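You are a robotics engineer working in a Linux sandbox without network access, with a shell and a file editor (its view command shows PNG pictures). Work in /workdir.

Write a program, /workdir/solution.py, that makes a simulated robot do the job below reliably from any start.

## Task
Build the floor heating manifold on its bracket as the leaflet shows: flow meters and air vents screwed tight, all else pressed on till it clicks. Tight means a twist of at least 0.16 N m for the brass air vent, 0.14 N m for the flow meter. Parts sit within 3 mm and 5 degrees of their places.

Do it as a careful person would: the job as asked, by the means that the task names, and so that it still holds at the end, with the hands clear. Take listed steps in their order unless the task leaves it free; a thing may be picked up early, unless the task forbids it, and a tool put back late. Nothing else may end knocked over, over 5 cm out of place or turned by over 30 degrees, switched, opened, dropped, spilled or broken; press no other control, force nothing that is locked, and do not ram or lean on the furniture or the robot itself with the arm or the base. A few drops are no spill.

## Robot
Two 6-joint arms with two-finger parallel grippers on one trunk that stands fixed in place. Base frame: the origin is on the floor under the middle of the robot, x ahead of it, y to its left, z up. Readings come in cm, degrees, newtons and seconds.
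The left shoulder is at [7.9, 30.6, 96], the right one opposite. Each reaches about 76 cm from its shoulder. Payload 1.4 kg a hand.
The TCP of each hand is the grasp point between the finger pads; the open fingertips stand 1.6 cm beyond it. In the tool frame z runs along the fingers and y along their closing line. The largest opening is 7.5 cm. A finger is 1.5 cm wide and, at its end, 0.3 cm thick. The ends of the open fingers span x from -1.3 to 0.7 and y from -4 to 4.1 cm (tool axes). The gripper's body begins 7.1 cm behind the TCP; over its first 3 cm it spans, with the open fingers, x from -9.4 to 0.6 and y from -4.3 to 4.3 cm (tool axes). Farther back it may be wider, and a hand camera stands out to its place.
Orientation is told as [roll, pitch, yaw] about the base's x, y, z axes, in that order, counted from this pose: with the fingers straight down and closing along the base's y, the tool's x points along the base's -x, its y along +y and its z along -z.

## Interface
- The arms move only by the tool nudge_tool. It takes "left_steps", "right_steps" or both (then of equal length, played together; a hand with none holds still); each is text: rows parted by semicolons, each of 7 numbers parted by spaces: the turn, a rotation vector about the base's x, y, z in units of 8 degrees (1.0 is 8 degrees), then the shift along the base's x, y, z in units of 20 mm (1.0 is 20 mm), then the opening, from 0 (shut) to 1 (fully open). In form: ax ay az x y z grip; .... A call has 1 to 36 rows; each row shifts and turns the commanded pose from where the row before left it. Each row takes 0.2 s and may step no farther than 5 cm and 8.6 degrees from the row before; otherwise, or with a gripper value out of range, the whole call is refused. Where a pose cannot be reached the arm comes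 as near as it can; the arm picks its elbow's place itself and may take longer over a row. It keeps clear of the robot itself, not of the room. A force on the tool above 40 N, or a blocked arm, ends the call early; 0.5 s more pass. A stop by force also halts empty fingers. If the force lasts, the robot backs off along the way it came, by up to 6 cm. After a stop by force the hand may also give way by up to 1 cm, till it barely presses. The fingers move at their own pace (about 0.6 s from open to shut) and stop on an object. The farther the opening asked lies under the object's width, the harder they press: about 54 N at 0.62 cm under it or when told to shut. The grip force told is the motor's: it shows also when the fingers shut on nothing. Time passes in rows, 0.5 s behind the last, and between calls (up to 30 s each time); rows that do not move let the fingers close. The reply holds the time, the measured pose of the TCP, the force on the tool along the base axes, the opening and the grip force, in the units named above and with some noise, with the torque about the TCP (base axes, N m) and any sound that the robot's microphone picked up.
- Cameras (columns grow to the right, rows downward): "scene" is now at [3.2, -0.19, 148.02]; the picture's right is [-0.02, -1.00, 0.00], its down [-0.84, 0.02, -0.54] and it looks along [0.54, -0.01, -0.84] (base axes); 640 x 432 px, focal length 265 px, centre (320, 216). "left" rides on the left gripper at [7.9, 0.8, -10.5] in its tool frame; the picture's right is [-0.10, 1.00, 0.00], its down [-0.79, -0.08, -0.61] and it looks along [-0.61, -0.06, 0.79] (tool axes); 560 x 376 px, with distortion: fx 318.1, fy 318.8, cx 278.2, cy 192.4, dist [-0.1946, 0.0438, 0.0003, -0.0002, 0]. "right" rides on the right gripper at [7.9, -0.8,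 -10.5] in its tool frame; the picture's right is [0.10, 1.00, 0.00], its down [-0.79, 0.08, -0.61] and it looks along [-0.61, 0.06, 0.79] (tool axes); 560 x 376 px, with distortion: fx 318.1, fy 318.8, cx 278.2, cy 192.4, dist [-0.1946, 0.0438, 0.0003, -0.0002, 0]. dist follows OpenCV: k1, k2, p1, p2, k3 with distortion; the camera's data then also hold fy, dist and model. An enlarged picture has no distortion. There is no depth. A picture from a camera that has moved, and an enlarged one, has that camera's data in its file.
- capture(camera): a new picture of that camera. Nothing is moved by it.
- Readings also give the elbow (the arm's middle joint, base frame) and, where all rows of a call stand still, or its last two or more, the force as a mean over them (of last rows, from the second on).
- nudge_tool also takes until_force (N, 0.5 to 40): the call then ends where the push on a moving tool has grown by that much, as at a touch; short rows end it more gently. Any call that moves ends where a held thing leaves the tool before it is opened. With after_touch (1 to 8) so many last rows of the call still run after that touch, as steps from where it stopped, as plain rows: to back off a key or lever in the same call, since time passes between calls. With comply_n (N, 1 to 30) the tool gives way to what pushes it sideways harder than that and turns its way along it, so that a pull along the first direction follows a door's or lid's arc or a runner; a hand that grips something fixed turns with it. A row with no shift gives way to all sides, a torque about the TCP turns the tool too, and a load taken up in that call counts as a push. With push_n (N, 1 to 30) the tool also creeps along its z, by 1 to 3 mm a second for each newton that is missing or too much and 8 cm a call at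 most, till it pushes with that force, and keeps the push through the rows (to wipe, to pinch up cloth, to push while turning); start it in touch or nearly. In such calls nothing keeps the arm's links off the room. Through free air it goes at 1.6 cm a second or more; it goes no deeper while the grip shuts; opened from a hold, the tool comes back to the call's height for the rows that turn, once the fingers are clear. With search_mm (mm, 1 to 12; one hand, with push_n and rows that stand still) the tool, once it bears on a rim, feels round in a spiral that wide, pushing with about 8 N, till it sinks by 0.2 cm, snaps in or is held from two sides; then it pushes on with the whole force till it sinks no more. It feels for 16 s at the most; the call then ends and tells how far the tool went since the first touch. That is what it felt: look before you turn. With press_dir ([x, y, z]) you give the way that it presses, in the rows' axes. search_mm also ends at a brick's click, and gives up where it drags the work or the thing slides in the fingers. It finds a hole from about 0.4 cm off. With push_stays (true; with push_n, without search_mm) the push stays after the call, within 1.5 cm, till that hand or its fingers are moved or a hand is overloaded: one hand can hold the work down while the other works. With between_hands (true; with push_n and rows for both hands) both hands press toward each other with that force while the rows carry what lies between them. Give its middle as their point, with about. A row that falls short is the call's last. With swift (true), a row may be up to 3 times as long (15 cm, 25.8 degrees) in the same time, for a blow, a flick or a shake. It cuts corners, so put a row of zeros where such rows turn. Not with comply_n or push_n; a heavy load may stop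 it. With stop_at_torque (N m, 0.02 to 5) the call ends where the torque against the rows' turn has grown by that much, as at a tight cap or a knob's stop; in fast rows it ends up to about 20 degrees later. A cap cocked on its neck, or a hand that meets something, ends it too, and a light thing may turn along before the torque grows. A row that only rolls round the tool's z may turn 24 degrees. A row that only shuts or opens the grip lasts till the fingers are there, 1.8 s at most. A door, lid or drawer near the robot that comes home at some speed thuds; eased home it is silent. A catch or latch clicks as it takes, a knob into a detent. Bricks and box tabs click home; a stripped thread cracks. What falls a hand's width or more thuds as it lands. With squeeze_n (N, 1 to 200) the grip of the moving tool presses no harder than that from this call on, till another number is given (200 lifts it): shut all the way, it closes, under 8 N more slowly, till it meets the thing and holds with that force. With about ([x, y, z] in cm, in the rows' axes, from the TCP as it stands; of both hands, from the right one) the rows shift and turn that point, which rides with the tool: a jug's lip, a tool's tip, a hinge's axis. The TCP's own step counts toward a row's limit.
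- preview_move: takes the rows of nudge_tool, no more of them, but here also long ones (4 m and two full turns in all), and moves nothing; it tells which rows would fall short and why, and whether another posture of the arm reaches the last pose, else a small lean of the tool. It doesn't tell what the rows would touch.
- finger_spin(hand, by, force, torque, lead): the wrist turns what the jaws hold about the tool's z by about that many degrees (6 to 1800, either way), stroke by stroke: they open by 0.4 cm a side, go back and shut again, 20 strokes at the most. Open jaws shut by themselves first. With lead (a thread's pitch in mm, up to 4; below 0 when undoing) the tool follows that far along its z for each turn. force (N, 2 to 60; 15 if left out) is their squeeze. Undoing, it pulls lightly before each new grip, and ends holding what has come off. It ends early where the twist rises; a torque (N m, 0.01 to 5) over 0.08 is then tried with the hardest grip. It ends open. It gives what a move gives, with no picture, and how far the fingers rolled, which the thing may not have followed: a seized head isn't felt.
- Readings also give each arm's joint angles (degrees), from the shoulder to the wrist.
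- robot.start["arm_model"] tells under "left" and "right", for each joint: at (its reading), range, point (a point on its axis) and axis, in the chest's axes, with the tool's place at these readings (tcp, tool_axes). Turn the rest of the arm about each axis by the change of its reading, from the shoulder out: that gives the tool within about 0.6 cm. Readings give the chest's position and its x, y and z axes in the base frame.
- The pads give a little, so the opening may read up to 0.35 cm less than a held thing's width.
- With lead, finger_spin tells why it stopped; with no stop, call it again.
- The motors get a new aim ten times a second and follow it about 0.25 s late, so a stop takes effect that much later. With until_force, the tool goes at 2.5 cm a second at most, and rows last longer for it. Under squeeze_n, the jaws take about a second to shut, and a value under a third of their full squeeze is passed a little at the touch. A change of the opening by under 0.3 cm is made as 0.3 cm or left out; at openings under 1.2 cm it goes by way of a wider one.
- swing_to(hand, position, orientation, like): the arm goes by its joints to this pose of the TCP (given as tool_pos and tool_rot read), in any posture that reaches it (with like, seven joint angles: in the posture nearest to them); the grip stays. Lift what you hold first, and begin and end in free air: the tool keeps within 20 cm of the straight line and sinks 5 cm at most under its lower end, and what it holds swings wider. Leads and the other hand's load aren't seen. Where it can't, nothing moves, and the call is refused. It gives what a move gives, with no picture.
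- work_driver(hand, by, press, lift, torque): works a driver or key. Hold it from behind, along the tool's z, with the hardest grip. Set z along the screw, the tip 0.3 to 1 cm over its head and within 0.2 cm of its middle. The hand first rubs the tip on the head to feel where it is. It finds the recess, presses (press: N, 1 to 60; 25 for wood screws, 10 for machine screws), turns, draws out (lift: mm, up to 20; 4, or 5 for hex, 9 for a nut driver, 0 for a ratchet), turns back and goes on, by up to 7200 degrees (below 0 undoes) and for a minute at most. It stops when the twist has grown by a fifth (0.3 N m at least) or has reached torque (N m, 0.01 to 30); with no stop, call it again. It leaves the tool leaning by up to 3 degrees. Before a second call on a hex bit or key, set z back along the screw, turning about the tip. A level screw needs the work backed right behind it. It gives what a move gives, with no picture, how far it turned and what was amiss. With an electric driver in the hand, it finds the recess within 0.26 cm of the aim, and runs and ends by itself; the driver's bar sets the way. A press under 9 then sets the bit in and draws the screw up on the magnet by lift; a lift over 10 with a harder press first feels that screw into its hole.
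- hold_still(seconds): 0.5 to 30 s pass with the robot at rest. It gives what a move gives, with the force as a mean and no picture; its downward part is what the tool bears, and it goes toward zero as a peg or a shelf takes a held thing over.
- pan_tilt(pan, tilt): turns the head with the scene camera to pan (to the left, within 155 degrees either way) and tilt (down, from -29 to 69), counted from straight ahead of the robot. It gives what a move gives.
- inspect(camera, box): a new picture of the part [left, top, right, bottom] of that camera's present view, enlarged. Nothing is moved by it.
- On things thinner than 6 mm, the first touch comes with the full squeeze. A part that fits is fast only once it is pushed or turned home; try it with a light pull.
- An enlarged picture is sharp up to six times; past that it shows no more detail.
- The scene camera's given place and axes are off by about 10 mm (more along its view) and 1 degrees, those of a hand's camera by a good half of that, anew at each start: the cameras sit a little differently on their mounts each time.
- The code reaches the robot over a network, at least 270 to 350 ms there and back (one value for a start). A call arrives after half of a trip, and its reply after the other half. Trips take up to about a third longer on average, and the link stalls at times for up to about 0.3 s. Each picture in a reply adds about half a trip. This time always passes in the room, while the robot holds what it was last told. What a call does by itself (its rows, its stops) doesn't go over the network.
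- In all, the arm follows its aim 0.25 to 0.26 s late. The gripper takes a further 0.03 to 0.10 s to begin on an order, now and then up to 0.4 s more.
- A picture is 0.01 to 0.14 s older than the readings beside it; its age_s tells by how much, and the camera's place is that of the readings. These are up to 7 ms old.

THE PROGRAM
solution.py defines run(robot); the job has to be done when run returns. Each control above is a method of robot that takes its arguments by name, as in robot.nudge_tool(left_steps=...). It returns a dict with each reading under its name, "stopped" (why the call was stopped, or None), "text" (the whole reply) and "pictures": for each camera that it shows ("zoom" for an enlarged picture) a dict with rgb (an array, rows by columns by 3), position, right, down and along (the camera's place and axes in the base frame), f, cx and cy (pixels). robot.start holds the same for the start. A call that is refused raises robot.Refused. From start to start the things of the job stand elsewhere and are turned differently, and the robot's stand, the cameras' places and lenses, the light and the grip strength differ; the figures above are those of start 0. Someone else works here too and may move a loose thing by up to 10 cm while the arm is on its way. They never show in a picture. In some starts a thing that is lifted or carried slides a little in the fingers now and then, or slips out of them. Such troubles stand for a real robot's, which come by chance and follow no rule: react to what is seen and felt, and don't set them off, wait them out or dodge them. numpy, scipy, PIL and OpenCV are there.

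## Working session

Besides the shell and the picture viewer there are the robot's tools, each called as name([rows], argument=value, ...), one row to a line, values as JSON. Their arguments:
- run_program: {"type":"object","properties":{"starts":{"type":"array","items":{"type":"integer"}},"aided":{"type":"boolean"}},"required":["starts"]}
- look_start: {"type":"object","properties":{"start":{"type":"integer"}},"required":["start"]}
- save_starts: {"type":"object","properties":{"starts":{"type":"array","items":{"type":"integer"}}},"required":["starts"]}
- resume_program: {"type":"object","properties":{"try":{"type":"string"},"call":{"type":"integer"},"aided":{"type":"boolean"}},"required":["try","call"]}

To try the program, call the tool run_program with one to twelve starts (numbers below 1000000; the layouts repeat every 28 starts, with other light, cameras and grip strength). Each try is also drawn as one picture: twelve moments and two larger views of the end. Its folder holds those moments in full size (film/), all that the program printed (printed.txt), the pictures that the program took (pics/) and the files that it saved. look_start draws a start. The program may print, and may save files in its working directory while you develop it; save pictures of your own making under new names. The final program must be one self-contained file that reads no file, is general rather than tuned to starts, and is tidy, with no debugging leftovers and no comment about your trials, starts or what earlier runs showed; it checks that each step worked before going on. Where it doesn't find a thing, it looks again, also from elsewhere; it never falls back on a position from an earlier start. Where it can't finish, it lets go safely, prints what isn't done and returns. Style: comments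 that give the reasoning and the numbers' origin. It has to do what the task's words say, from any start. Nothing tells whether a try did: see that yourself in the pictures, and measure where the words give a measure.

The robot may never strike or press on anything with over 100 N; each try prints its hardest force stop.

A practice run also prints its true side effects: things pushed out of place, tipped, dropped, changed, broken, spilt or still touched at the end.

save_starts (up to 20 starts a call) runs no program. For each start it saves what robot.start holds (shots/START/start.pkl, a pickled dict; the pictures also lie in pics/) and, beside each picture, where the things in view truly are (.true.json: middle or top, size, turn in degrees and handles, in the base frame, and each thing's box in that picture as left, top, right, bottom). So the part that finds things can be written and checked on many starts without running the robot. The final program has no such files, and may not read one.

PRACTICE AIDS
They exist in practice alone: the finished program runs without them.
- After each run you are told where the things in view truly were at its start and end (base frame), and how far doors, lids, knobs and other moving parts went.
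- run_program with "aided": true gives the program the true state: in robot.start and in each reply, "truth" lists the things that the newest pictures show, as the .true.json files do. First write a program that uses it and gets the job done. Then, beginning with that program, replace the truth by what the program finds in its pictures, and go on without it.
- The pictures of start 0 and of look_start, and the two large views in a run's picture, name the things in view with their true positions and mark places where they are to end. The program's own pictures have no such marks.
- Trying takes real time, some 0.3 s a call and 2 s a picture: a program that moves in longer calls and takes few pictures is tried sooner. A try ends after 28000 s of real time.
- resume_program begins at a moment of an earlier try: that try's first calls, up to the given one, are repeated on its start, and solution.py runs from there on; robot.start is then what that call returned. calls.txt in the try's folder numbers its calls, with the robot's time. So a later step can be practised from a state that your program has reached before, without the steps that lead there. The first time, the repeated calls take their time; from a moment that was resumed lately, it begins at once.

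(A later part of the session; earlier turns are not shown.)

```bash
cd /workdir; cat src/45_plan.py tmp/exp_drop.py; cat tmp/exp_full.py; cat devx.py
```

```text
# -------------------------------------------------------- choosing how to hold the hand, and ways through the room

TOE = np.array([0.5, 0.0, 1.6])                 # the fingertips' lowest corner when the hand is tilted
PAD = np.array([0.0, 0.0, 1.0])                 # the middle of the pads' ends
ENDWISE = [rot([0, -90, 0]) @ rot([0, 0, way]) for way in (-90, 90)]    # frames with their y along a part's axis

# A way to hold a part: a point of the tool goes so high over its foot and so far past its axis. Then the part's
# width there, and the squeeze in N (200 is the gripper's full force, which push fits need).
Grip = namedtuple('Grip', 'height past width squeeze point frame', defaults=[200, TOE, np.eye(4)])
GRIPS = {
    'blue bar': [Grip(BODY + 0.7, 0.2, 2.66)],  # by the middle boss, above its hexagon: the body is out of reach
    'red bar': [Grip(BODY + 0.15, 0.2, 2.56)],
    'flow meter': [Grip(1.15, 0.3, 2.54, 28), Grip(3.0, 0.5, 1.6, 20), Grip(4.3, 0.5, 1.6, 20)],
    'air vent': [Grip(2.1, 0.5, 3.24, 27), Grip(3.2, 0.4, 3.24, 27)],
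    'collar': [Grip(0.3, 0.3, 3.3)],
    'valve head': [Grip(1.8, 0.6, 4.0), Grip(3.0, 0.5, 4.0)],
    'blue thermometer': [Grip(2.25, 0.15, 4.0)],
    'red thermometer': [Grip(2.25, 0.15, 4.0)],
}


def pinches(*stations, length=None):
    """Gentle grips from any side at these (height, width), and from end to end if the part's length is given."""
    grips = [Grip(height, 0, width, 20, PAD) for height, width in stations]
    return grips + [Grip(0, 0, length, 20, PAD, pose([0, 0, length / 2], R)) for R in ENDWISE if length]


# A bar on its side can be shifted by its body, between the middle port and the next one toward the heavy nut.
BY_BODY = [Grip(0, 0, BODY, 200, np.array([0, 0, 1.3]), pose([0, 2.75, BODY / 2], R)) for R in ENDWISE]
# For a part that has fallen over: the grips to pick it up by, and the leans at which it can be laid down again.
# It rests at 0 or 90 degrees, or on two of its rims; from 100 it drops to 90 without toppling.
FALLEN = {
    'blue bar': (GRIPS['blue bar'] + BY_BODY, (0, -90, 90)),
    'red bar': (GRIPS['red bar'] + BY_BODY, (0, -90, 90)),
    'flow meter': (pinches((1.7, 2.54), (4.2, 1.6), length=6.4), (98,)),
    'air vent': (pinches((2.7, 3.24), (3.9, 3.24), length=5.8), (90, 100)),
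    'collar': (pinches((0.7, 3.3), (1.1, 3.3), length=1.8), (0, 90, 100)),
    'valve head': (pinches((2.2, 4.0), (3.6, 4.0), length=5.4), (0, 90, 100)),
    'blue thermometer': (pinches((2.2, 4.0), (2.8, 4.0)), (48, 90, 100)),
    'red thermometer': (pinches((2.2, 4.0), (2.8, 4.0)), (48, 90, 100)),
}
SPARE = 1.4                                     # the fingers open this much wider than the part
TILTS, AZIMUTHS = np.arange(20, 91, 5), np.arange(-120, 121, 7.5)


class Thing:
    """Something on the table."""

    def __init__(self, name, T, level=False, shape=None):
        self.name, self.pose, self.shape = name, T, shape or SHAPES[name]
        self.level = level                      # it stands upright at a height that is known
        self.aloft = False                      # it has been lifted, and not yet set down or into a hole
        self.caught = False                     # its thread has caught, or it has clicked
        self.turned = 0.0                       # the degrees by which the fingers have screwed it in
        self.fixed = False                      # it is known to stay where it is

    def middle(self):
        return self.shape.middle(self.pose)

    def stands_in(self, seat):
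        return norm((self.pose - seat)[:2, 3]) < 1 and -1 < (self.pose - seat)[2, 3] < 6 and lean_of(self.pose) < 25


def chain_of(*corners, step=0.8):
    """Points along the lines from each corner to the next."""
    corners = np.array(corners, float)
    return np.vstack([np.linspace(a, b, int(norm(b - a) / step) + 2) for a, b in zip(corners, corners[1:])])


def hand_points(arm, width):
    """Points on the hand in the tool's frame: those of the fingers' ends, and those of all the rest."""
    inner = chain_of((0.58, 0, -7), (0.58, 0, 1.6), (-0.6, 0, 1.6), (-2.05, 0, 0), (-4.1, 0.2, -2.3), step=0.5)
    outer = chain_of((0.58, 0.22, 1.6), (0.58, 0.7, -1.2), (0.6, 2.25, -5), (0.6, 2.25, -7), step=0.5)
    heel = chain_of((-4.1, 0.4, -2.3), (-7, 0.6, -4), (-9.4, 0.6, -4.6), (-9.4, 2.2, -7))
    # A finger's back is a wide plate: a corner could poke in between its edges.
    back = [chain_of((0.58, thick, z), (x, thin, z), step=1.1)[1:-1] for thick, x, thin, z in
            ((0.7, -3.1, 0.3, -1.2), (1.2, -4.5, 0.5, -2.5), (1.75, -6.3, 0.75, -3.8), (2.25, -8, 1.0, -5))]
    finger = np.vstack([inner, outer, heel, *back]) + [0, width / 2, 0]
    fingers = np.vstack([finger, finger * [1, -1, 1]])
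    ends = (fingers[:, 0] > -3) & (fingers[:, 2] > -4)
    # The camera is a cube of 2.2 cm on a stalk; it is kept clear both where it is said to be and where it seems to be.
    cube = list(product((-1.2, 0, 1.2), (-1.2, 0, 1.2), (-2.3, -1.1, 0.1)))
    body = [chain_of((0.7, -4.5, z), (0.7, 4.5, z), (-9.4, 4.5, z), (-9.4, -4.5, z), (0.7, -4.5, z), step=1.5)
            for z in (-7, -10)]
    body += [chain_of((0, 0, -11), (8, 0, -11))] + [carry(mount, cube) for mount in (arm.mount, camera_mount(arm.side))]
    return fingers[ends], np.vstack([fingers[~ends], *body])


def room(points, things, far=3.0):
    """How far these points stay from the things, if that is less than far."""
    least = far
    for thing in things:
        local, (low, high) = carry(inv(thing.pose), points), thing.shape.bounds()
        near = np.all((local > low - least) & (local < high + least), axis=1) if least > 0 else []
        if np.any(near):
            least = min(least, thing.shape.distance(local[near]).min())
    return least


def wrist_room(arm, T, things):
    """The same for the motors of the gripper and the wrist and for the forearm's end, taken as balls of 4 cm radius."""
    P, points, _ = arm.chain.frames(arm.joints_for(T, 1))
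    elbow, hinge, motor = carry(T @ inv(P), points[2:5])
    wrist = carry(T @ inv(arm.chain.tool), arm.chain.wrist)
    middles = [wrist + 4.5 * T[:3, 2], wrist, wrist + 1.5 * (motor - wrist), hinge, hinge + 8 * unit(elbow - hinge)]
    return room(np.array(middles), things, 7) - 4


def grip_pose(foot, grip, azimuth, tilt):
    """The tool's pose on a part with this foot; the azimuth counts from the part's x."""
    R, way = attitude(azimuth, tilt), [np.copysign(1, tilt), 1, 1]     # tilted backward, the heel takes the toe's part
    spot = rot([0, 0, azimuth]) @ (np.array([grip.past, 0, grip.height]) * way)
    return foot @ grip.frame @ pose(spot - R @ (grip.point * way), R)


def opening_for(width):
    return min(width + SPARE, OPENING)


def ease(arm, T):
    """The least angle by which the joints stay within their useful ranges at this pose."""
    q = arm.joints_for(T, 1)
    limits = arm.chain.limits.copy()
    limits[2, 0] = STRAIGHT + 19                # a straighter arm falls short of its readings
    limits[4] = 10, 170                         # beyond these, the wrist's pitch and roll axes nearly line up
    return float(np.minimum(q - limits[:, 0], limits[:, 1] - q).min())


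def comforts(arm, foot, grip, rise, things, tilts=TILTS, azimuths=AZIMUTHS, looking=True):
    """For each tilt and azimuth, how well the hand can hold a part with this foot, and up to rise above it:
    1 with all the margins wished for, and 0 if not at all."""
    fingers, body = hand_points(arm, opening_for(grip.width))
    sight = chain_of(arm.mount[:3, 3], TOE, step=1.5)[:-2]
    things = [thing for thing in things if room(foot[None, :3, 3], [thing], 28) < 28]
    # The toe is meant to come close to what the part stands on, or to the body of a bar.
    lowered = [Thing(thing.name, thing.pose @ pose(-0.4 * UP) if thing.pose is foot else lifted(thing.pose, -0.4))
               for thing in things]
    table = np.zeros((len(tilts), len(azimuths)))
    for i, j in np.ndindex(table.shape):
        T = grip_pose(foot, grip, azimuths[j], tilts[i])
        least = (carry(T, body)[:, 2].min() - TABLE - 0.3) / 1.5
        if least > 0:
            least = min(least, ease(arm, lifted(T, rise)) / 20)
        if least > 0:
            least = min(least, ease(arm, T) / 20, (room(carry(T, body), things) - 0.3) / 1.5)
        if least > 0:
            least = min(least, (room(carry(T, fingers), lowered) - 0.2) / 0.4)
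        if least > 0:
            least = min(least, (wrist_room(arm, T, things) - 0.3) / 1.5)
        if least > 0 and looking:
            least = min(least, max(0.15, 0.3 + room(carry(T, sight), things)))
        if least > 0:                           # a pose that has led to stops is shunned more and more
            snags = sum(norm(gap(T, snag) / [4, 4, 4, 12, 12, 12]) < 1 for snag in arm.snags)
            table[i, j] = min(least, 1) * 0.3 ** snags * (snags < 3)
    return table
def low_route(c,arm,goal):
    start=arm.pose_at(arm.goal)
    for back in range(4,30):
        via=pose([-back,0,start[2,3]-goal[2,3]])@goal
        if ease(arm,via)>3 and c.clearance(arm,via)>1.8 and c.clearance(arm,lifted(via,4))>1.8 and c.clearance(arm,lifted(via,8))>1.8:
            a=c.route(arm,arm.goal,via);top=c.raised(arm,via,goal[2,3])
            b=c.route(arm,a[-1],top);return a+b+c.route(arm,b[-1],goal)
def drop_at(c,arm,path,rng):
    aims=[];arm.bias=arm.sag;send=arm.send;arm.send=lambda a,*x,**k:aims.extend(a);arm.follow(path);del arm.send
    n=len(aims);k=int(rng.integers(0,n));aims=aims[:k+3];w=min(arm.width()+1.5,7.5)
    T=arm.chain.forward(arm.aim);ops=[]
    for i,a in enumerate(aims):
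        st=gap(arm.chain.forward(a),T);T=arm.chain.forward(a);ops+=[0 if i<k else w]*(int(max(norm(st[:3])/4.9,norm(st[3:])/8.5))+1)
    P=[(arm.pose_at(aims[min(max(i,0),len(aims)-1)])@arm.hold)[:3,3] for i in(k-1,k,k+1)]
    arm.opening=Seq(ops+[w]*9);arm.goal=aims[-1]-arm.bias
    try: arm.send(aims,rest=3)
    except Trouble as t: pass
    arm.held=None;arm.load=0.0;arm.opening=w;arm.hand(w)
    return k,n,P[1],(P[2]-P[0])/.4
def go(robot):
    c=Job(Proxy(robot));c.prepare();rng=np.random.default_rng(int(abs(c.things[-1].pose[0,3])*1e4))
    for s in c.steps[:2]: c.do_step(*s)
    B=c.things[0].pose;out=[]
    def seen(name):
        c.robot.capture(camera='scene');return [(np.array(t['centre']),t['tilt']) for t in c.robot.truth if NAMES.get(t['name'])==name]
    for i in (7,8,9,10,11,12,2,3,4,5,6,13,14):
        name,where,seat=c.steps[i]
        try:
            things=sorted(c.named(name),key=lambda t:norm((t.pose-seat)[:2,3]))
            plan=c.plan(things[:1],seat) or c.plan(things,seat)
            if not plan: continue
            arm=plan.arm;c.park(arm);c.make_way_for(arm);before=seen(name);c.take(plan);c.lift(arm)
            goal=lifted(regripped(seat,plan),FITTINGS[name].clear+1.2)@inv(arm.hold)
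            kind='low' if rng.random()<.5 else 'now'
            path=kind=='low' and low_route(c,arm,goal)
            if not path: kind,path='now',c.route(arm,arm.goal,goal)
            k,n,P,v=drop_at(c,arm,path,rng);c.things.remove(plan.thing)
            arm.move(arm.toward(lifted(arm.here(),4)));c.park(arm);c.robot.hold_still(seconds=2)
            o=plan.thing.middle();before=[b for b in before if norm(b[0]-o)>1.5]
            new=[a for a in seen(name) if all(norm(a[0]-b[0])>.5 for b in before)]
            out.append(dict(name=name,kind=kind,k=k,n=n,P=P,v=v,B=B,new=new,o=o));print('DROP',name,kind,k,n,P-B[:3,3],v,new)
        except Trouble as t:
            print('TROUBLE',name,t);c.things=[x for x in c.things if not(plan and x is plan.thing)]
            for a in c.arms.values(): a.held=None
            c.free_hands()
    pickle.dump(out,open('drops.pkl','wb'))
_do=Job.do_step
def _do_step(self,name,where,seat):
    i=[k for k,s in enumerate(self.steps) if s[2] is seat][0]
    print('=== STEP',i,name,where);t0=self.robot.t
    ok=_do(self,name,where,seat)
    print('DONE' if ok else 'FAILED',i,name,'%.0f s'%(self.robot.t-t0),tr(self,name,seat[:3,3]))
    save(self,str(i));return ok
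Job.do_step=_do_step
_prep=Job.prepare
def _prepare(self): _prep(self);save(self,'prep')
Job.prepare=_prepare
def go(robot):
    c=Job(Proxy(robot));left=c.build();say('LEFT',[s[:2] for s in left],'t',c.robot.t)
import pickle,time,os,sys,json
np.set_printoptions(precision=2,suppress=True,linewidth=200)
NAMES={'red flow bar':'red bar','blue return bar':'blue bar','flow meter':'flow meter','red locking collar':'collar','brass air vent':'air vent','white valve head':'valve head','red thermometer':'red thermometer','blue thermometer':'blue thermometer'}
def said(t): return [l for l in t.split('\n') if l and not l.startswith(('left_','right_','chest','head','time','stops so','hardest press','left joints allow','right joints allow'))]
class Proxy:
    def __init__(s,robot,n=0): s.rb=robot;s.n=n;s.start=robot.start;s.Refused=robot.Refused;s.truth=[];s.t=0
    def __getattr__(s,k):
        if k.startswith('__') or k=='rb': raise AttributeError(k)
        def f(**kw):
            s.n+=1;r=getattr(s.rb,k)(**kw)
            if 'truth' in r and k in('capture','inspect'): s.truth=r['truth']
            s.t=r.get('time',s.t)
            if k=='nudge_tool' and said(r['text']):
                print('   [%d] SAID'%s.n,said(r['text']))
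                if any(w in r['text'] for w in('out of reach','limit at','blocked','leant')): print('[%d 0] state'%s.n,*[(x,r[x]) for x in r if x.startswith([y for y in kw if y.endswith('steps')][0][:4]) and x[-4:] in('gles','_pos','orce')])
            return r
        return f
    def __getstate__(s): return dict(n=s.n,t=s.t,truth=[])
LOG=open('log.txt','a',buffering=1) if os.path.basename(os.getcwd())!='workdir' or __name__!='lib' else None
_print=print
def print(*w,**k): _print(*w,**k,file=LOG)
def say(*w): print(*w);_print(*w)
def _note(self,*w): print('[%d %.0f]'%(self.robot.n,self.robot.t),*[round(float(x),2) if isinstance(x,(float,np.floating)) else x for x in w])
Cell.note=_note
def _ns():
    import types;m=types.ModuleType('devns');m.__dict__.update(globals());sys.modules['devns']=m
    for v in list(globals().values()):
        if isinstance(v,type) and v.__module__ in('<run_path>','devns','__main__'): v.__module__='devns'
class _P(pickle.Pickler):
    def persistent_id(s,o):
        if isinstance(o,np.ndarray) and o.nbytes>100000:
            import hashlib;k='blob_%s.npy'%hashlib.md5(np.ascontiguousarray(o).tobytes()).hexdigest()[:12]
            if not os.path.exists(k): np.save(k,o.astype(np.float16) if o.dtype==np.float32 else o)
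            return k
def save(c,tag):
    for s in getattr(c,'first_shots',None) or (): s.colours=s.grain=s.fresh=s.view.rgb=None
    _ns();_P(open('ck_%s.pkl'%tag,'wb')).dump(c);print('CHECKPOINT',tag,c.robot.n)
def restore(robot,path):
    _ns();u=pickle.Unpickler.__new__(_U);u.__init__(open('/workdir/runs/'+path,'rb'));u.dir=os.path.dirname('/workdir/runs/'+path)
    c=u.load();c.robot.__dict__.update(rb=robot,start=robot.start,Refused=robot.Refused);return c
class _U(pickle.Unpickler):
    def persistent_load(s,k):
        a=np.load(s.dir+'/'+k);return a.astype(np.float32) if a.dtype==np.float16 else a
def show(a,tag):
    r=a.reply;k=a.side;T=a.here()
    print('[%d %.0f]'%(a.robot.n,r['time']),tag,'err',gap(T,a.pose_at(a.goal)),'p',T[:3,3],'F',a.force(),r[k+'_torque'],r[k+'_gripper_width'],r[k+'_finger_force'])
def truth(c,name,near=None):
    ts=[t for t in c.robot.truth if NAMES.get(t['name'])==name]
    if near is not None: ts=sorted(ts,key=lambda t:norm(np.array(t['centre'])-near))[:1]
    print('   TRUTH',name,*['%s yaw %s tilt %s z %s;'%(t['centre'],t['yaw'],t['tilt'],t['foot_top_z']) for t in ts])
def hzoom(c,arm,P,k=3):
    v=arm.robot.start['pictures'][arm.side] if 0 else None
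    p=carry(inv(arm.here()@arm.mount),P);u,w=278+300*p[0]/p[2],192+300*p[1]/p[2];a,b=280/k,188/k
    u=np.clip(u,a,560-a);w=np.clip(w,b,376-b)
    return c.robot.inspect(camera=arm.side,box=[int(u-a),int(w-b),int(u+a),int(w+b)])
def up(T,h): return nudged(T,[0,0,h,0,0,0])
def err(a,goal,tag=''):
    T=a.here();print('[%d %.0f]'%(a.robot.n,a.reply['time']),tag,'off',gap(T,goal),'F',a.force(),a.reply[a.side+'_torque'],a.width(),'bias',a.bias)

LOOKS=[];SENDS=[]
_see=Cell.see_hand
def _see_hand(self,arm,view,q,give=0.0):
    r=_see(self,arm,view,q,give)
    LOOKS.append(dict(call=self.robot.n,side=arm.side,q=q,way=arm.way.copy(),aim=arm.aim.copy(),trail=list(getattr(arm,'trail',[]))[-6:],load=arm.load,give=give,seen=r,T=arm.pose_at(q),mount=arm.mount,width=arm.width(),
        held=arm.held and (arm.held.name,arm.hold.copy()),force=arm.force(),things=[(t.name,t.pose.copy(),t.fixed) for t in self.things if t is not arm.held],truth=self.robot.truth))
    return r
Cell.see_hand=_see_hand
_send=Arm.send
def _send2(self,aims,rest=0,**o):
    try: _send(self,aims,rest,**o)
    finally:
        self.trail=(getattr(self,'trail',[])+[self.joints()])[-8:];r=self.reply;k=self.side
        SENDS.append(dict(call=self.robot.n,side=k,aims=np.array(aims),rest=rest,aim=self.aim.copy(),goal=self.goal.copy(),q=self.joints(),raw=r[k+'_joint angles'],bias=self.bias.copy(),way=self.way.copy(),pos=r[k+'_tool_pos'],rot=r[k+'_tool_rot'],force=self.force(),width=self.width(),t=r['time'],opt=o,caller=[f.name for f in __import__('traceback').extract_stack()[-6:-1]],held=self.held and self.held.name))
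Arm.send=_send2
def dump(): pickle.dump(LOOKS,open('looks.pkl','wb'));pickle.dump(SENDS,open('sends.pkl','wb'))
def tr(c,name,near):
    ts=sorted([t for t in c.robot.truth if NAMES.get(t['name'])==name],key=lambda t:norm(np.array(t['centre'])-near))[:1]
    return ' '.join('%s t%s z%s'%(t['centre'][:2],t['tilt'],t['foot_top_z'][0]) for t in ts)
class Seq:
    def __init__(s,v): s.v=list(v)
    def __truediv__(s,o): return s.v.pop(0)/o
def emulate_drop(c,arm,goal,rng,tumble=None):
    """lets go early in the travel, the hand tipped a little so that the part tumbles"""
    path=c.route(arm,arm.goal,goal);k=min(int(rng.integers(3,9)),len(path)-2);path=path[:k+2]
    tumble=rng.choice([0,15,30,45]) if tumble is None else tumble
    if arm.held.shape.large(): tumble=min(tumble,15)
    ax=unit(np.r_[rng.normal(size=2),0])
    for sgn in (1,-1,0):
        try:
            p2=[arm.within_reach(nudged(lifted(arm.pose_at(q),1.0*abs(sgn)*min(i/k,1)),np.r_[0,0,0,sgn*tumble*ax*min(i/k,1)])) for i,q in enumerate(path)]
            if sgn==0 or all(c.clearance(arm,arm.pose_at(q))>0.3 for q in p2[1:]): break
        except Trouble: pass
    w=min(arm.width()+2,7.5);name=arm.held.name
    aims=[q+arm.bias for q in p2]
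    n=0;T=arm.chain.forward(arm.aim);ops=[]
    for i,a in enumerate(aims):
        st=gap(arm.chain.forward(a),T);T=arm.chain.forward(a);ops+=[0 if i<k-1 else w]*(int(max(norm(st[:3])/4.9,norm(st[3:])/8.5))+1)
    print('EMULATED DROP',name,'from',(arm.pose_at(p2[k])@arm.hold)[:3,3],'tumble',sgn*tumble)
    arm.opening=Seq(ops+[w]*9);arm.goal=p2[-1]
    try: arm.send(aims,rest=3)
    except Trouble as t: print('   (',t,')')
    arm.load=0.0;arm.opening=w
    arm.hand(0,arm.squeeze)
    raise Trouble('%s arm stopped: the held thing left the tool (emulated)'%arm.side)
def run(robot):
    try: go(robot)
    finally: dump()
```

```bash
cd /workdir; ls runs | tail -30; ls runs/063* | head -30; cat t87.py | head -30; grep -l "left the" runs/*/log.txt runs/*/printed.txt 2>/dev/null | head -100 | wc -l; sed -n 1,40p src/25_models.py
```

```text
058_start101
058_start112
058_start113
058_start114
058_start115
058_start116
058_start117
058_start118
058_start119
058_start120
058_start121
059_start122
059_start123
059_start124
059_start125
060_start123
061_start18
061_start19
061_start20
061_start21
061_start22
061_start23
061_start24
061_start25
061_start26
061_start27
062_start21
062_start23
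062_start26
063_start140
blob_00ec20f57b5f.npy
blob_0f781ee011d1.npy
blob_32488e26ee81.npy
blob_4e7c1586b66a.npy
blob_5a132d6422a6.npy
blob_980d193314d6.npy
blob_a449949b6c49.npy
blob_c65bef7e2a06.npy
blob_dd8622d7b76b.npy
blob_e163f587c318.npy
blob_ec4a268b4287.npy
blob_fe06a8b1ff38.npy
calls.txt
ck_0.pkl
ck_1.pkl
ck_prep.pkl
drops.pkl
film
film.png
log.txt
looks.pkl
pics
printed.txt
sends.pkl
solution.py
import glob,re,sys,collections
for f in sorted(glob.glob(f'runs/{sys.argv[1]}_*/log.txt')):
    out=[]
    for sec in open(f).read().split('=== STEP')[1:]:
        t=re.findall(r'turned ([-\d.]+) (True|False)',sec)
        if t:
            tot=sum(float(a) for a,b in t[:-1]);out.append('%4.0f %s'%(tot,''.join('S' if b=='True' else '.' for a,b in t).lstrip('.')))
    print(f[5:18],' | '.join(out))
59


# ---------------------------------------------------------- the kit and the hands, measured from enlarged pictures

TABLE = 74.0                                    # the table's top
REACH = (25.0, -75.0), (77.0, 75.0)             # the corners of the area on it that the arms can work in
BOARD = 1.2                                     # the thickness of the bracket's board
BLOCK = 2.2                                     # the height of the drilled block with the small parts
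RIBS = 2.6                                      # the height of the rest on which the bars are delivered
RAILS = {'blue': (0.0, 0.0, 4.5), 'red': (10.0, 0.0, 8.5)}      # each rail's middle, on the bracket
PORTS = (5.5, 0.0, -5.5)                        # the three circuits along a bar, from the left
POCKET, VENT_PORT = 11.8, -11.8                 # the thermometer's and the vent's places along a bar
BODY = 3.2                                      # a bar's body is this square


def bracket_shape():
    """Origin on the table under the blue rail's middle, x toward the red rail."""
    shape = Shape()
    shape.box((-4.5, 14.5), (-16, 16), (0, BOARD), 'top')
    shape.slab = 1
    for x in (-3, 13):
        for y in (-14.5, 14.5):
            shape.ring(0.38, BOARD, (x, y))
    for colour, (x, _, z) in RAILS.items():
        shape.box((x - 2, x + 2), (-9.4, 9.4), (z - 0.36, z), 'top bottom')
        for y in PORTS:
            shape.ring(1.04, z, (x, y))
        for ys in ((7.8, 9.4), (-7.8, -9.4)):
            shape.box((x - 1.96, x + 1.96), ys, (BOARD, z - 0.36), 'sides bottom')
            for side in (-1, 1):
                section = (1.67, 0), (1.67, 1.7), (1.93, 2.2), (2.05, 2.2), (2.05, 0)
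                clip = [[(x + side * a, y, z + b) for a, b in section] for y in ys]
                shape.solid(clip[0] + clip[1])
                shape.paint(colour, (x + side * 1.86 - 0.2, np.mean(ys), z + 1.2), (-1, 0, 0))
                for face in clip:
                    shape.outline(face, closed=False)
                for i in (0, 3, 4):
                    shape.outline([clip[0][i], clip[1][i]], closed=False)
    return shape
```

```bash
cd /workdir; grep -h "DROP\|TROUBLE" runs/063*/log.txt | cut -c1-220
```

```text
DROP collar low 20 33 [-6.02  5.43 18.93] [ 6.63 -0.68 -0.08] [(array([48.9, -3.7, 76.1]), 180)]
DROP collar now 2 21 [-7.95 -8.    7.81] [-0.08 -0.1   9.97] [(array([ 45.6, -13.8,  74.9]), 0)]
DROP collar now 2 18 [-10.98  -1.14   7.8 ] [-0.08 -0.06  7.48] [(array([42.6, -3.5, 74.9]), 0)]
DROP valve head now 10 19 [-3.   -5.96 10.96] [ 4.29 10.85 -0.01] [(array([17.2, 62.3,  2. ]), 90)]
DROP valve head low 32 40 [-9.09 -0.09 12.31] [2.01 0.11 2.35] [(array([ 39.5, -20.5,  76. ]), 90)]
DROP valve head low 26 41 [-9.24 -5.39  3.92] [-0.13  2.04 -3.49] [(array([ 44. , -13.4,  76.7]), 0)]
DROP flow meter low 30 52 [-6.07  5.73 14.45] [ 0.03 -0.1  -8.14] [(array([27.5,  6.3,  1.2]), 98)]
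DROP flow meter now 18 27 [12.69 -8.11 13.75] [-2.52  8.67  0.04] [(array([ 71.6, -25. ,  75.2]), 98)]
DROP flow meter now 21 24 [10.12 -6.31 14.64] [-2.16  4.93 -0.  ] [(array([ 63.1, -22.1,  76.3]), 97)]
DROP air vent low 33 36 [  7.25 -11.66  13.74] [ 8.48 -0.41 -0.04] [(array([ 59.1, -22.1,  76.9]), 90)]
DROP air vent low 19 31 [ -5.84 -11.69   8.87] [-0.38 -0.08 -8.72] []
DROP red thermometer now 4 26 [  3.67 -20.67  12.09] [-0.08 -0.    6.97] []
DROP blue thermometer low 16 46 [  3.92 -13.37  10.86] [-1.65 11.94  0.01] []
```

```bash
cd /workdir; for f in $(grep -l "left the" runs/0[3-6]*/log.txt runs/0[3-6]*/printed.txt 2>/dev/null); do grep -H "left the" $f | grep -v emulated | grep -v SAID | cut -c1-170; done | head -70
```

```text
runs/031_start1/log.txt:air vent, red bar: right arm stopped in row 8 (right hand): the held thing left the tool; the commanded pose is now the measured one
runs/031_start1/log.txt:air vent, red bar: right arm stopped in row 10 (right hand): the held thing left the tool; the commanded pose is now the measured one
runs/031_start13/log.txt:red bar, rear rail: left arm stopped in row 3 (left hand): the held thing left the tool; the commanded pose is now the measured one
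runs/031_start15/log.txt:flow meter, left socket: left arm stopped in row 5 (left hand): the held thing left the tool; the commanded pose is now the measured one
runs/032_start15/log.txt:blue bar, front rail: the blue bar has left the fingers
runs/032_start16/log.txt:flow meter, left socket: the flow meter has left the fingers
runs/032_start16/log.txt:air vent, red bar: the air vent has left the fingers
runs/032_start16/log.txt:collar, left meter: the collar has left the fingers
runs/032_start16/log.txt:valve head, left boss: the valve head has left the fingers
runs/032_start16/log.txt:valve head, middle boss: the valve head has left the fingers
runs/032_start16/log.txt:red thermometer, red bar: the red thermometer has left the fingers
runs/032_start16/log.txt:blue thermometer, blue bar: the blue thermometer has left the fingers
runs/032_start2/log.txt:blue bar, front rail: the blue bar has left the fingers
runs/032_start4/log.txt:blue bar, front rail: the blue bar has left the fingers
runs/032_start4/log.txt:red bar, rear rail: the red bar has left the fingers
runs/032_start4/log.txt:flow meter, left socket: the flow meter has left the fingers
runs/032_start4/log.txt:air vent, red bar: the air vent has left the fingers
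runs/032_start4/log.txt:collar, left meter: the collar has left the fingers
runs/032_start4/log.txt:valve head, left boss: the valve head has left the fingers
runs/032_start4/log.txt:valve head, middle boss: the valve head has left the fingers
runs/032_start4/log.txt:red thermometer, red bar: the red thermometer has left the fingers
runs/032_start4/log.txt:blue thermometer, blue bar: the blue thermometer has left the fingers
runs/032_start7/log.txt:red bar, rear rail: the red bar has left the fingers
runs/032_start8/log.txt:blue bar, front rail: the blue bar has left the fingers
runs/033_start2/log.txt:red bar, rear rail: left arm stopped in row 14 (left hand): the held thing left the tool; the commanded pose is now the measured one
runs/033_start8/log.txt:collar, right meter: right arm stopped in row 4 (right hand): the held thing left the tool; the commanded pose is now the measured one
runs/033_start8/log.txt:collar, right meter: left arm stopped in row 17 (left hand): the held thing left the tool; the commanded pose is now the measured one
runs/037_start28/log.txt:red bar, rear rail: the red bar has left the fingers
runs/037_start28/log.txt:flow meter, left socket: the flow meter has left the fingers
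runs/037_start28/log.txt:air vent, red bar: the air vent has left the fingers
runs/037_start28/log.txt:valve head, left boss: the valve head has left the fingers
runs/037_start28/log.txt:valve head, middle boss: the valve head has left the fingers
runs/037_start29/log.txt:flow meter, left socket: the flow meter has left the fingers
runs/037_start29/log.txt:air vent, blue bar: the air vent has left the fingers
runs/037_start29/log.txt:collar, middle meter: the collar has left the fingers
runs/037_start29/log.txt:valve head, middle boss: the valve head has left the fingers
runs/037_start29/log.txt:blue thermometer, blue bar: the blue thermometer has left the fingers
runs/037_start31/log.txt:red bar, rear rail: the red bar has left the fingers
runs/037_start31/log.txt:air vent, red bar: the air vent has left the fingers
runs/037_start31/log.txt:air vent, blue bar: the air vent has left the fingers
runs/037_start31/log.txt:collar, left meter: the collar has left the fingers
runs/037_start31/log.txt:collar, middle meter: the collar has left the fingers
runs/037_start31/log.txt:valve head, middle boss: the valve head has left the fingers
runs/037_start34/log.txt:blue bar, front rail: the blue bar has left the fingers
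runs/037_start34/log.txt:air vent, blue bar: the air vent has left the fingers
runs/037_start34/log.txt:collar, left meter: the collar has left the fingers
runs/037_start34/log.txt:valve head, right boss: the valve head has left the fingers
runs/037_start36/log.txt:blue bar, front rail: the blue bar has left the fingers
runs/037_start36/log.txt:flow meter, middle socket: the flow meter has left the fingers
runs/037_start36/log.txt:air vent, red bar: the air vent has left the fingers
runs/037_start36/log.txt:valve head, middle boss: the valve head has left the fingers
runs/037_start39/log.txt:blue bar, front rail: the blue bar has left the fingers
runs/037_start39/log.txt:red bar, rear rail: left arm stopped in row 4 (left hand): the held thing left the tool; the commanded pose is now the measured one
runs/037_start39/log.txt:flow meter, left socket: the flow meter has left the fingers
runs/037_start39/log.txt:flow meter, right socket: right arm stopped in row 26 (right hand): the held thing left the tool; the commanded pose is now the measured one
runs/037_start39/log.txt:collar, middle meter: right arm stopped in row 17 (right hand): the held thing left the tool; the commanded pose is now the measured one
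runs/037_start39/log.txt:red thermometer, red bar: the red thermometer has left the fingers
runs/037_start41/log.txt:blue bar, front rail: the blue bar has left the fingers
runs/037_start41/log.txt:air vent, red bar: the air vent has left the fingers
runs/037_start41/log.txt:collar, left meter: the collar has left the fingers
runs/037_start41/log.txt:valve head, middle boss: the valve head has left the fingers
runs/037_start41/log.txt:blue thermometer, blue bar: the blue thermometer has left the fingers
runs/037_start42/log.txt:blue bar, front rail: the blue bar has left the fingers
runs/037_start42/log.txt:red bar, rear rail: the red bar has left the fingers
runs/037_start44/log.txt:red bar, rear rail: the red bar has left the fingers
runs/037_start44/log.txt:air vent, blue bar: the air vent has left the fingers
runs/037_start44/log.txt:collar, left meter: the collar has left the fingers
runs/037_start44/log.txt:collar, middle meter: the collar has left the fingers
runs/037_start44/log.txt:collar, right meter: the collar has left the fingers
runs/037_start45/log.txt:red bar, rear rail: the red bar has left the fingers
```

```bash
cd /workdir; cat lib.py | head -30; cat t10.py | head -40; cat src/30_chain.py
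```

```text
import glob,pickle,time,json,sys
for f in sorted(glob.glob('/workdir/src/[0-8]*.py')): exec(compile(open(f).read(),f,'exec'))
from util import pic,load
cv2.setNumThreads(1)
from PIL import Image
np.set_printoptions(precision=2,suppress=True,linewidth=200)
_c=open('/workdir/cal.py').read();exec(_c[_c.index('def overlay'):])
def pics(folder,kind=''): return sorted(glob.glob(f'/workdir/runs/{folder}/pics/*{kind}.png'))
def start(st): return pickle.load(open(f'/workdir/shots/{st}/start.pkl','rb'))
from pk import picmap
def ck(run,tag):
    import types
    m=types.ModuleType('devns');m.__dict__.update(globals())
    class Proxy: pass
    m.Proxy=Proxy;sys.modules['devns']=m
    class U(pickle.Unpickler):
        def persistent_load(s,k):
            a=np.load(f'/workdir/runs/{run}/'+k);return a.astype(np.float32) if a.dtype==np.float16 else a
    return U(open(f'/workdir/runs/{run}/ck_{tag}.pkl','rb')).load()
def shot(run,call): return View(load(picmap(run)[call]))
def draw(view,items,scale=2,flip=True):
    """items: (shape, in_camera, covers, colour)"""
    return overlay(view,[(Trace(view,s,T,cv).pixels(T),col) for s,T,cv,col in items],scale,flip=flip)
from lib import *
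import os
N={'flow meter':'flow meter','brass air vent':'air vent','red thermometer':'red thermometer','blue thermometer':'blue thermometer','white valve head':'valve head','red locking collar':'collar'}
def world(st):
    class RB: start=start(st)
    c=Job(RB);S=RB.start
    tr=json.load(open(f'shots/{st}/pics/000_scene.true.json'))['things']
    m,T=pickle.load(open(f'tmp/br{st}.pkl','rb'))[0]
    x=min((47.5,52.5),key=lambda v:abs(v-T[0,3]));y=min((-6.5,-1.5),key=lambda v:abs(v-T[1,3]))
    b=Thing('bracket',flat([x,y,74]));b.fixed=True
    c.things=[b]+[Thing(N[t['name']],flat(t['centre'][:2]+[74+KIT[N[t['name']]][1]]),True) for t in tr if t['name'] in N]
    c.things+=[Thing(t['name'].split()[0]+' bar',flat(t['centre'][:2]+[76.6],t['yaw']+90)@pose([0,-.75,0]),True) for t in tr if t['name'].endswith(' bar')]
    bars=c.named('blue bar')+c.named('red bar')
    c.things.append(Thing('rest', flat([*(bars[0].pose + bars[1].pose)[:2, 3] / 2, TABLE], yaw_of(bars[0].pose))))
    v=[t for t in tr if 'vent' in t['name']]
    if len(v)==2:
        yaw=v[0]['yaw']+90;c.things.append(Thing('block',flat([*(np.array(v[0]['centre'])+v[1]['centre'])[:2]/2,74],yaw)@pose([-.25,0,0])))
    c.steps=steps(b.pose)
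    spots=lattice(*map(np.arange,*REACH))+TABLE*UP
    bare=np.array([p[0]>33 and p[1]>-50 and p[1]<50 and room(p[None]+.3*UP,c.things)>1 for p in spots])
    c.bare,c.leeway=spots[bare],cKDTree(spots[~bare]).query(spots[bare])[0]
    return c,T
def job(st):
    c,T=world(st);out=['%d %s %s:'%(st,T[:2,3].round(),c.things[0].pose[:2,3])];t0=time.time()
    for name,where,seat in c.steps:
        p=c.plan(c.named(name),seat) if c.named(name) else None
        s=name[0]+name.split()[-1][0]
        if not c.named(name): s+='?'
        elif p: s+='%s%.0f/%d'%(p.arm.side[0].upper(),p.merit*100,p.tilt);c.things.remove(p.thing)
        else: s+='---';c.things.remove(c.named(name)[0])
        th=Thing(name,seat);th.fixed=True
        if name in THREADED:
            k=c.best_stroke(th,lifted(seat,.26),p.arm if p else None);s+='(%d|%s%d/%d)'%(p.set_azimuth-p.end_azimuth if p else 0,k.arm.side[0].upper(),k.first-k.last,k.tilt)
        c.things.append(th);out.append(s)
    return ' '.join(out)+' %.0fs'%(time.time()-t0)
if __name__=='__main__':
    from multiprocessing import Pool
    with Pool(2) as p:
        for r in p.imap(job,map(int,sys.argv[1:])): print(r,flush=True)


# ------------------------------------------------------------------------------------------------- an arm's joints

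def turn_about(axis, a, b):
    """The angle that turns a onto b about the axis."""
    return np.degrees(np.arctan2(axis @ np.cross(a, b), a @ b - (axis @ a) * (axis @ b)))


class Chain:
    """The six joints of one arm as robot.start's arm_model tells them: swivel, three pitches, wrist yaw, roll."""

    def __init__(self, model, chest):
        moving = self.moving = [i for i, axis in enumerate(model['axis']) if norm(axis) > 0.5]
        self.rest = np.array(model['at'])[moving]
        self.limits = np.array(model['range'])[moving]
        self.points = np.array(model['point'])[moving] + chest
        self.axes = unit(np.array(model['axis'])[moving])
        axes = Rotation.from_matrix(np.array(model['tool_axes']).T).as_matrix()
        self.tool = pose(np.array(model['tcp']) + chest, axes)
        # The axes of the last two joints meet in the wrist's centre.
        self.wrist = self.points[5] + self.axes[5] * (self.axes[5] @ (self.points[4] - self.points[5]))

    def frames(self, q):
        """The tool's pose, and a point on each joint's axis with that axis."""
        R, shift, points, axes = np.eye(3), np.zeros(3), [], []
        for point, axis, angle in zip(self.points, self.axes, q - self.rest):
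            points.append(R @ point + shift)
            axes.append(R @ axis)
            R = R @ rot(axis * angle)
            shift = points[-1] - R @ point
        return pose(shift, R) @ self.tool, np.array(points), np.array(axes)

    def forward(self, q):
        return self.frames(q)[0]

    def levers(self, q, point):
        """For each joint, how a point that rides on the tool moves (cm) and turns as the joint turns a radian."""
        _, points, axes = self.frames(q)
        return np.hstack([np.cross(axes, point - points), axes])

    def inverse(self, T):
        """The joint angles for a pose of the tool, with the elbow up, or straight if the pose is too far off."""
        (base, shoulder, elbow, hinge), (swivel, pitch, yaw, roll) = self.points[:4], self.axes[[0, 1, 4, 5]]
        motion = T @ inv(self.tool)
        q0 = turn_about(swivel, self.wrist - base, carry(motion, self.wrist) - base)
        motion = nudged(motion, np.r_[0, 0, 0, -q0 * swivel], base)
        new_roll = motion[:3, :3] @ roll
        new_yaw = unit(np.cross(pitch, new_roll)) * np.sign(yaw @ np.cross(pitch, roll))
        total = turn_about(pitch, yaw, new_yaw)
        R = rot(total * pitch)
        q4 = turn_about(new_yaw, R @ roll, new_roll)
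        q5 = turn_about(new_roll, new_yaw, motion[:3, :3] @ yaw)
        span = carry(motion, self.wrist) + R @ (hinge - self.wrist) - shoulder
        upper, fore = elbow - shoulder, hinge - elbow
        cosine = (span @ span - upper @ upper - fore @ fore) / (2 * norm(upper) * norm(fore))
        q2 = np.degrees(np.arccos(np.clip(cosine, -1, 1))) - turn_about(pitch, upper, fore)
        q1 = turn_about(pitch, upper + rot(q2 * pitch) @ fore, span)
        q = self.rest + [q0, q1, q2, total - q1 - q2, q4, q5]
        middle = self.limits.mean(1)
        return middle + wrap(q - middle)
```

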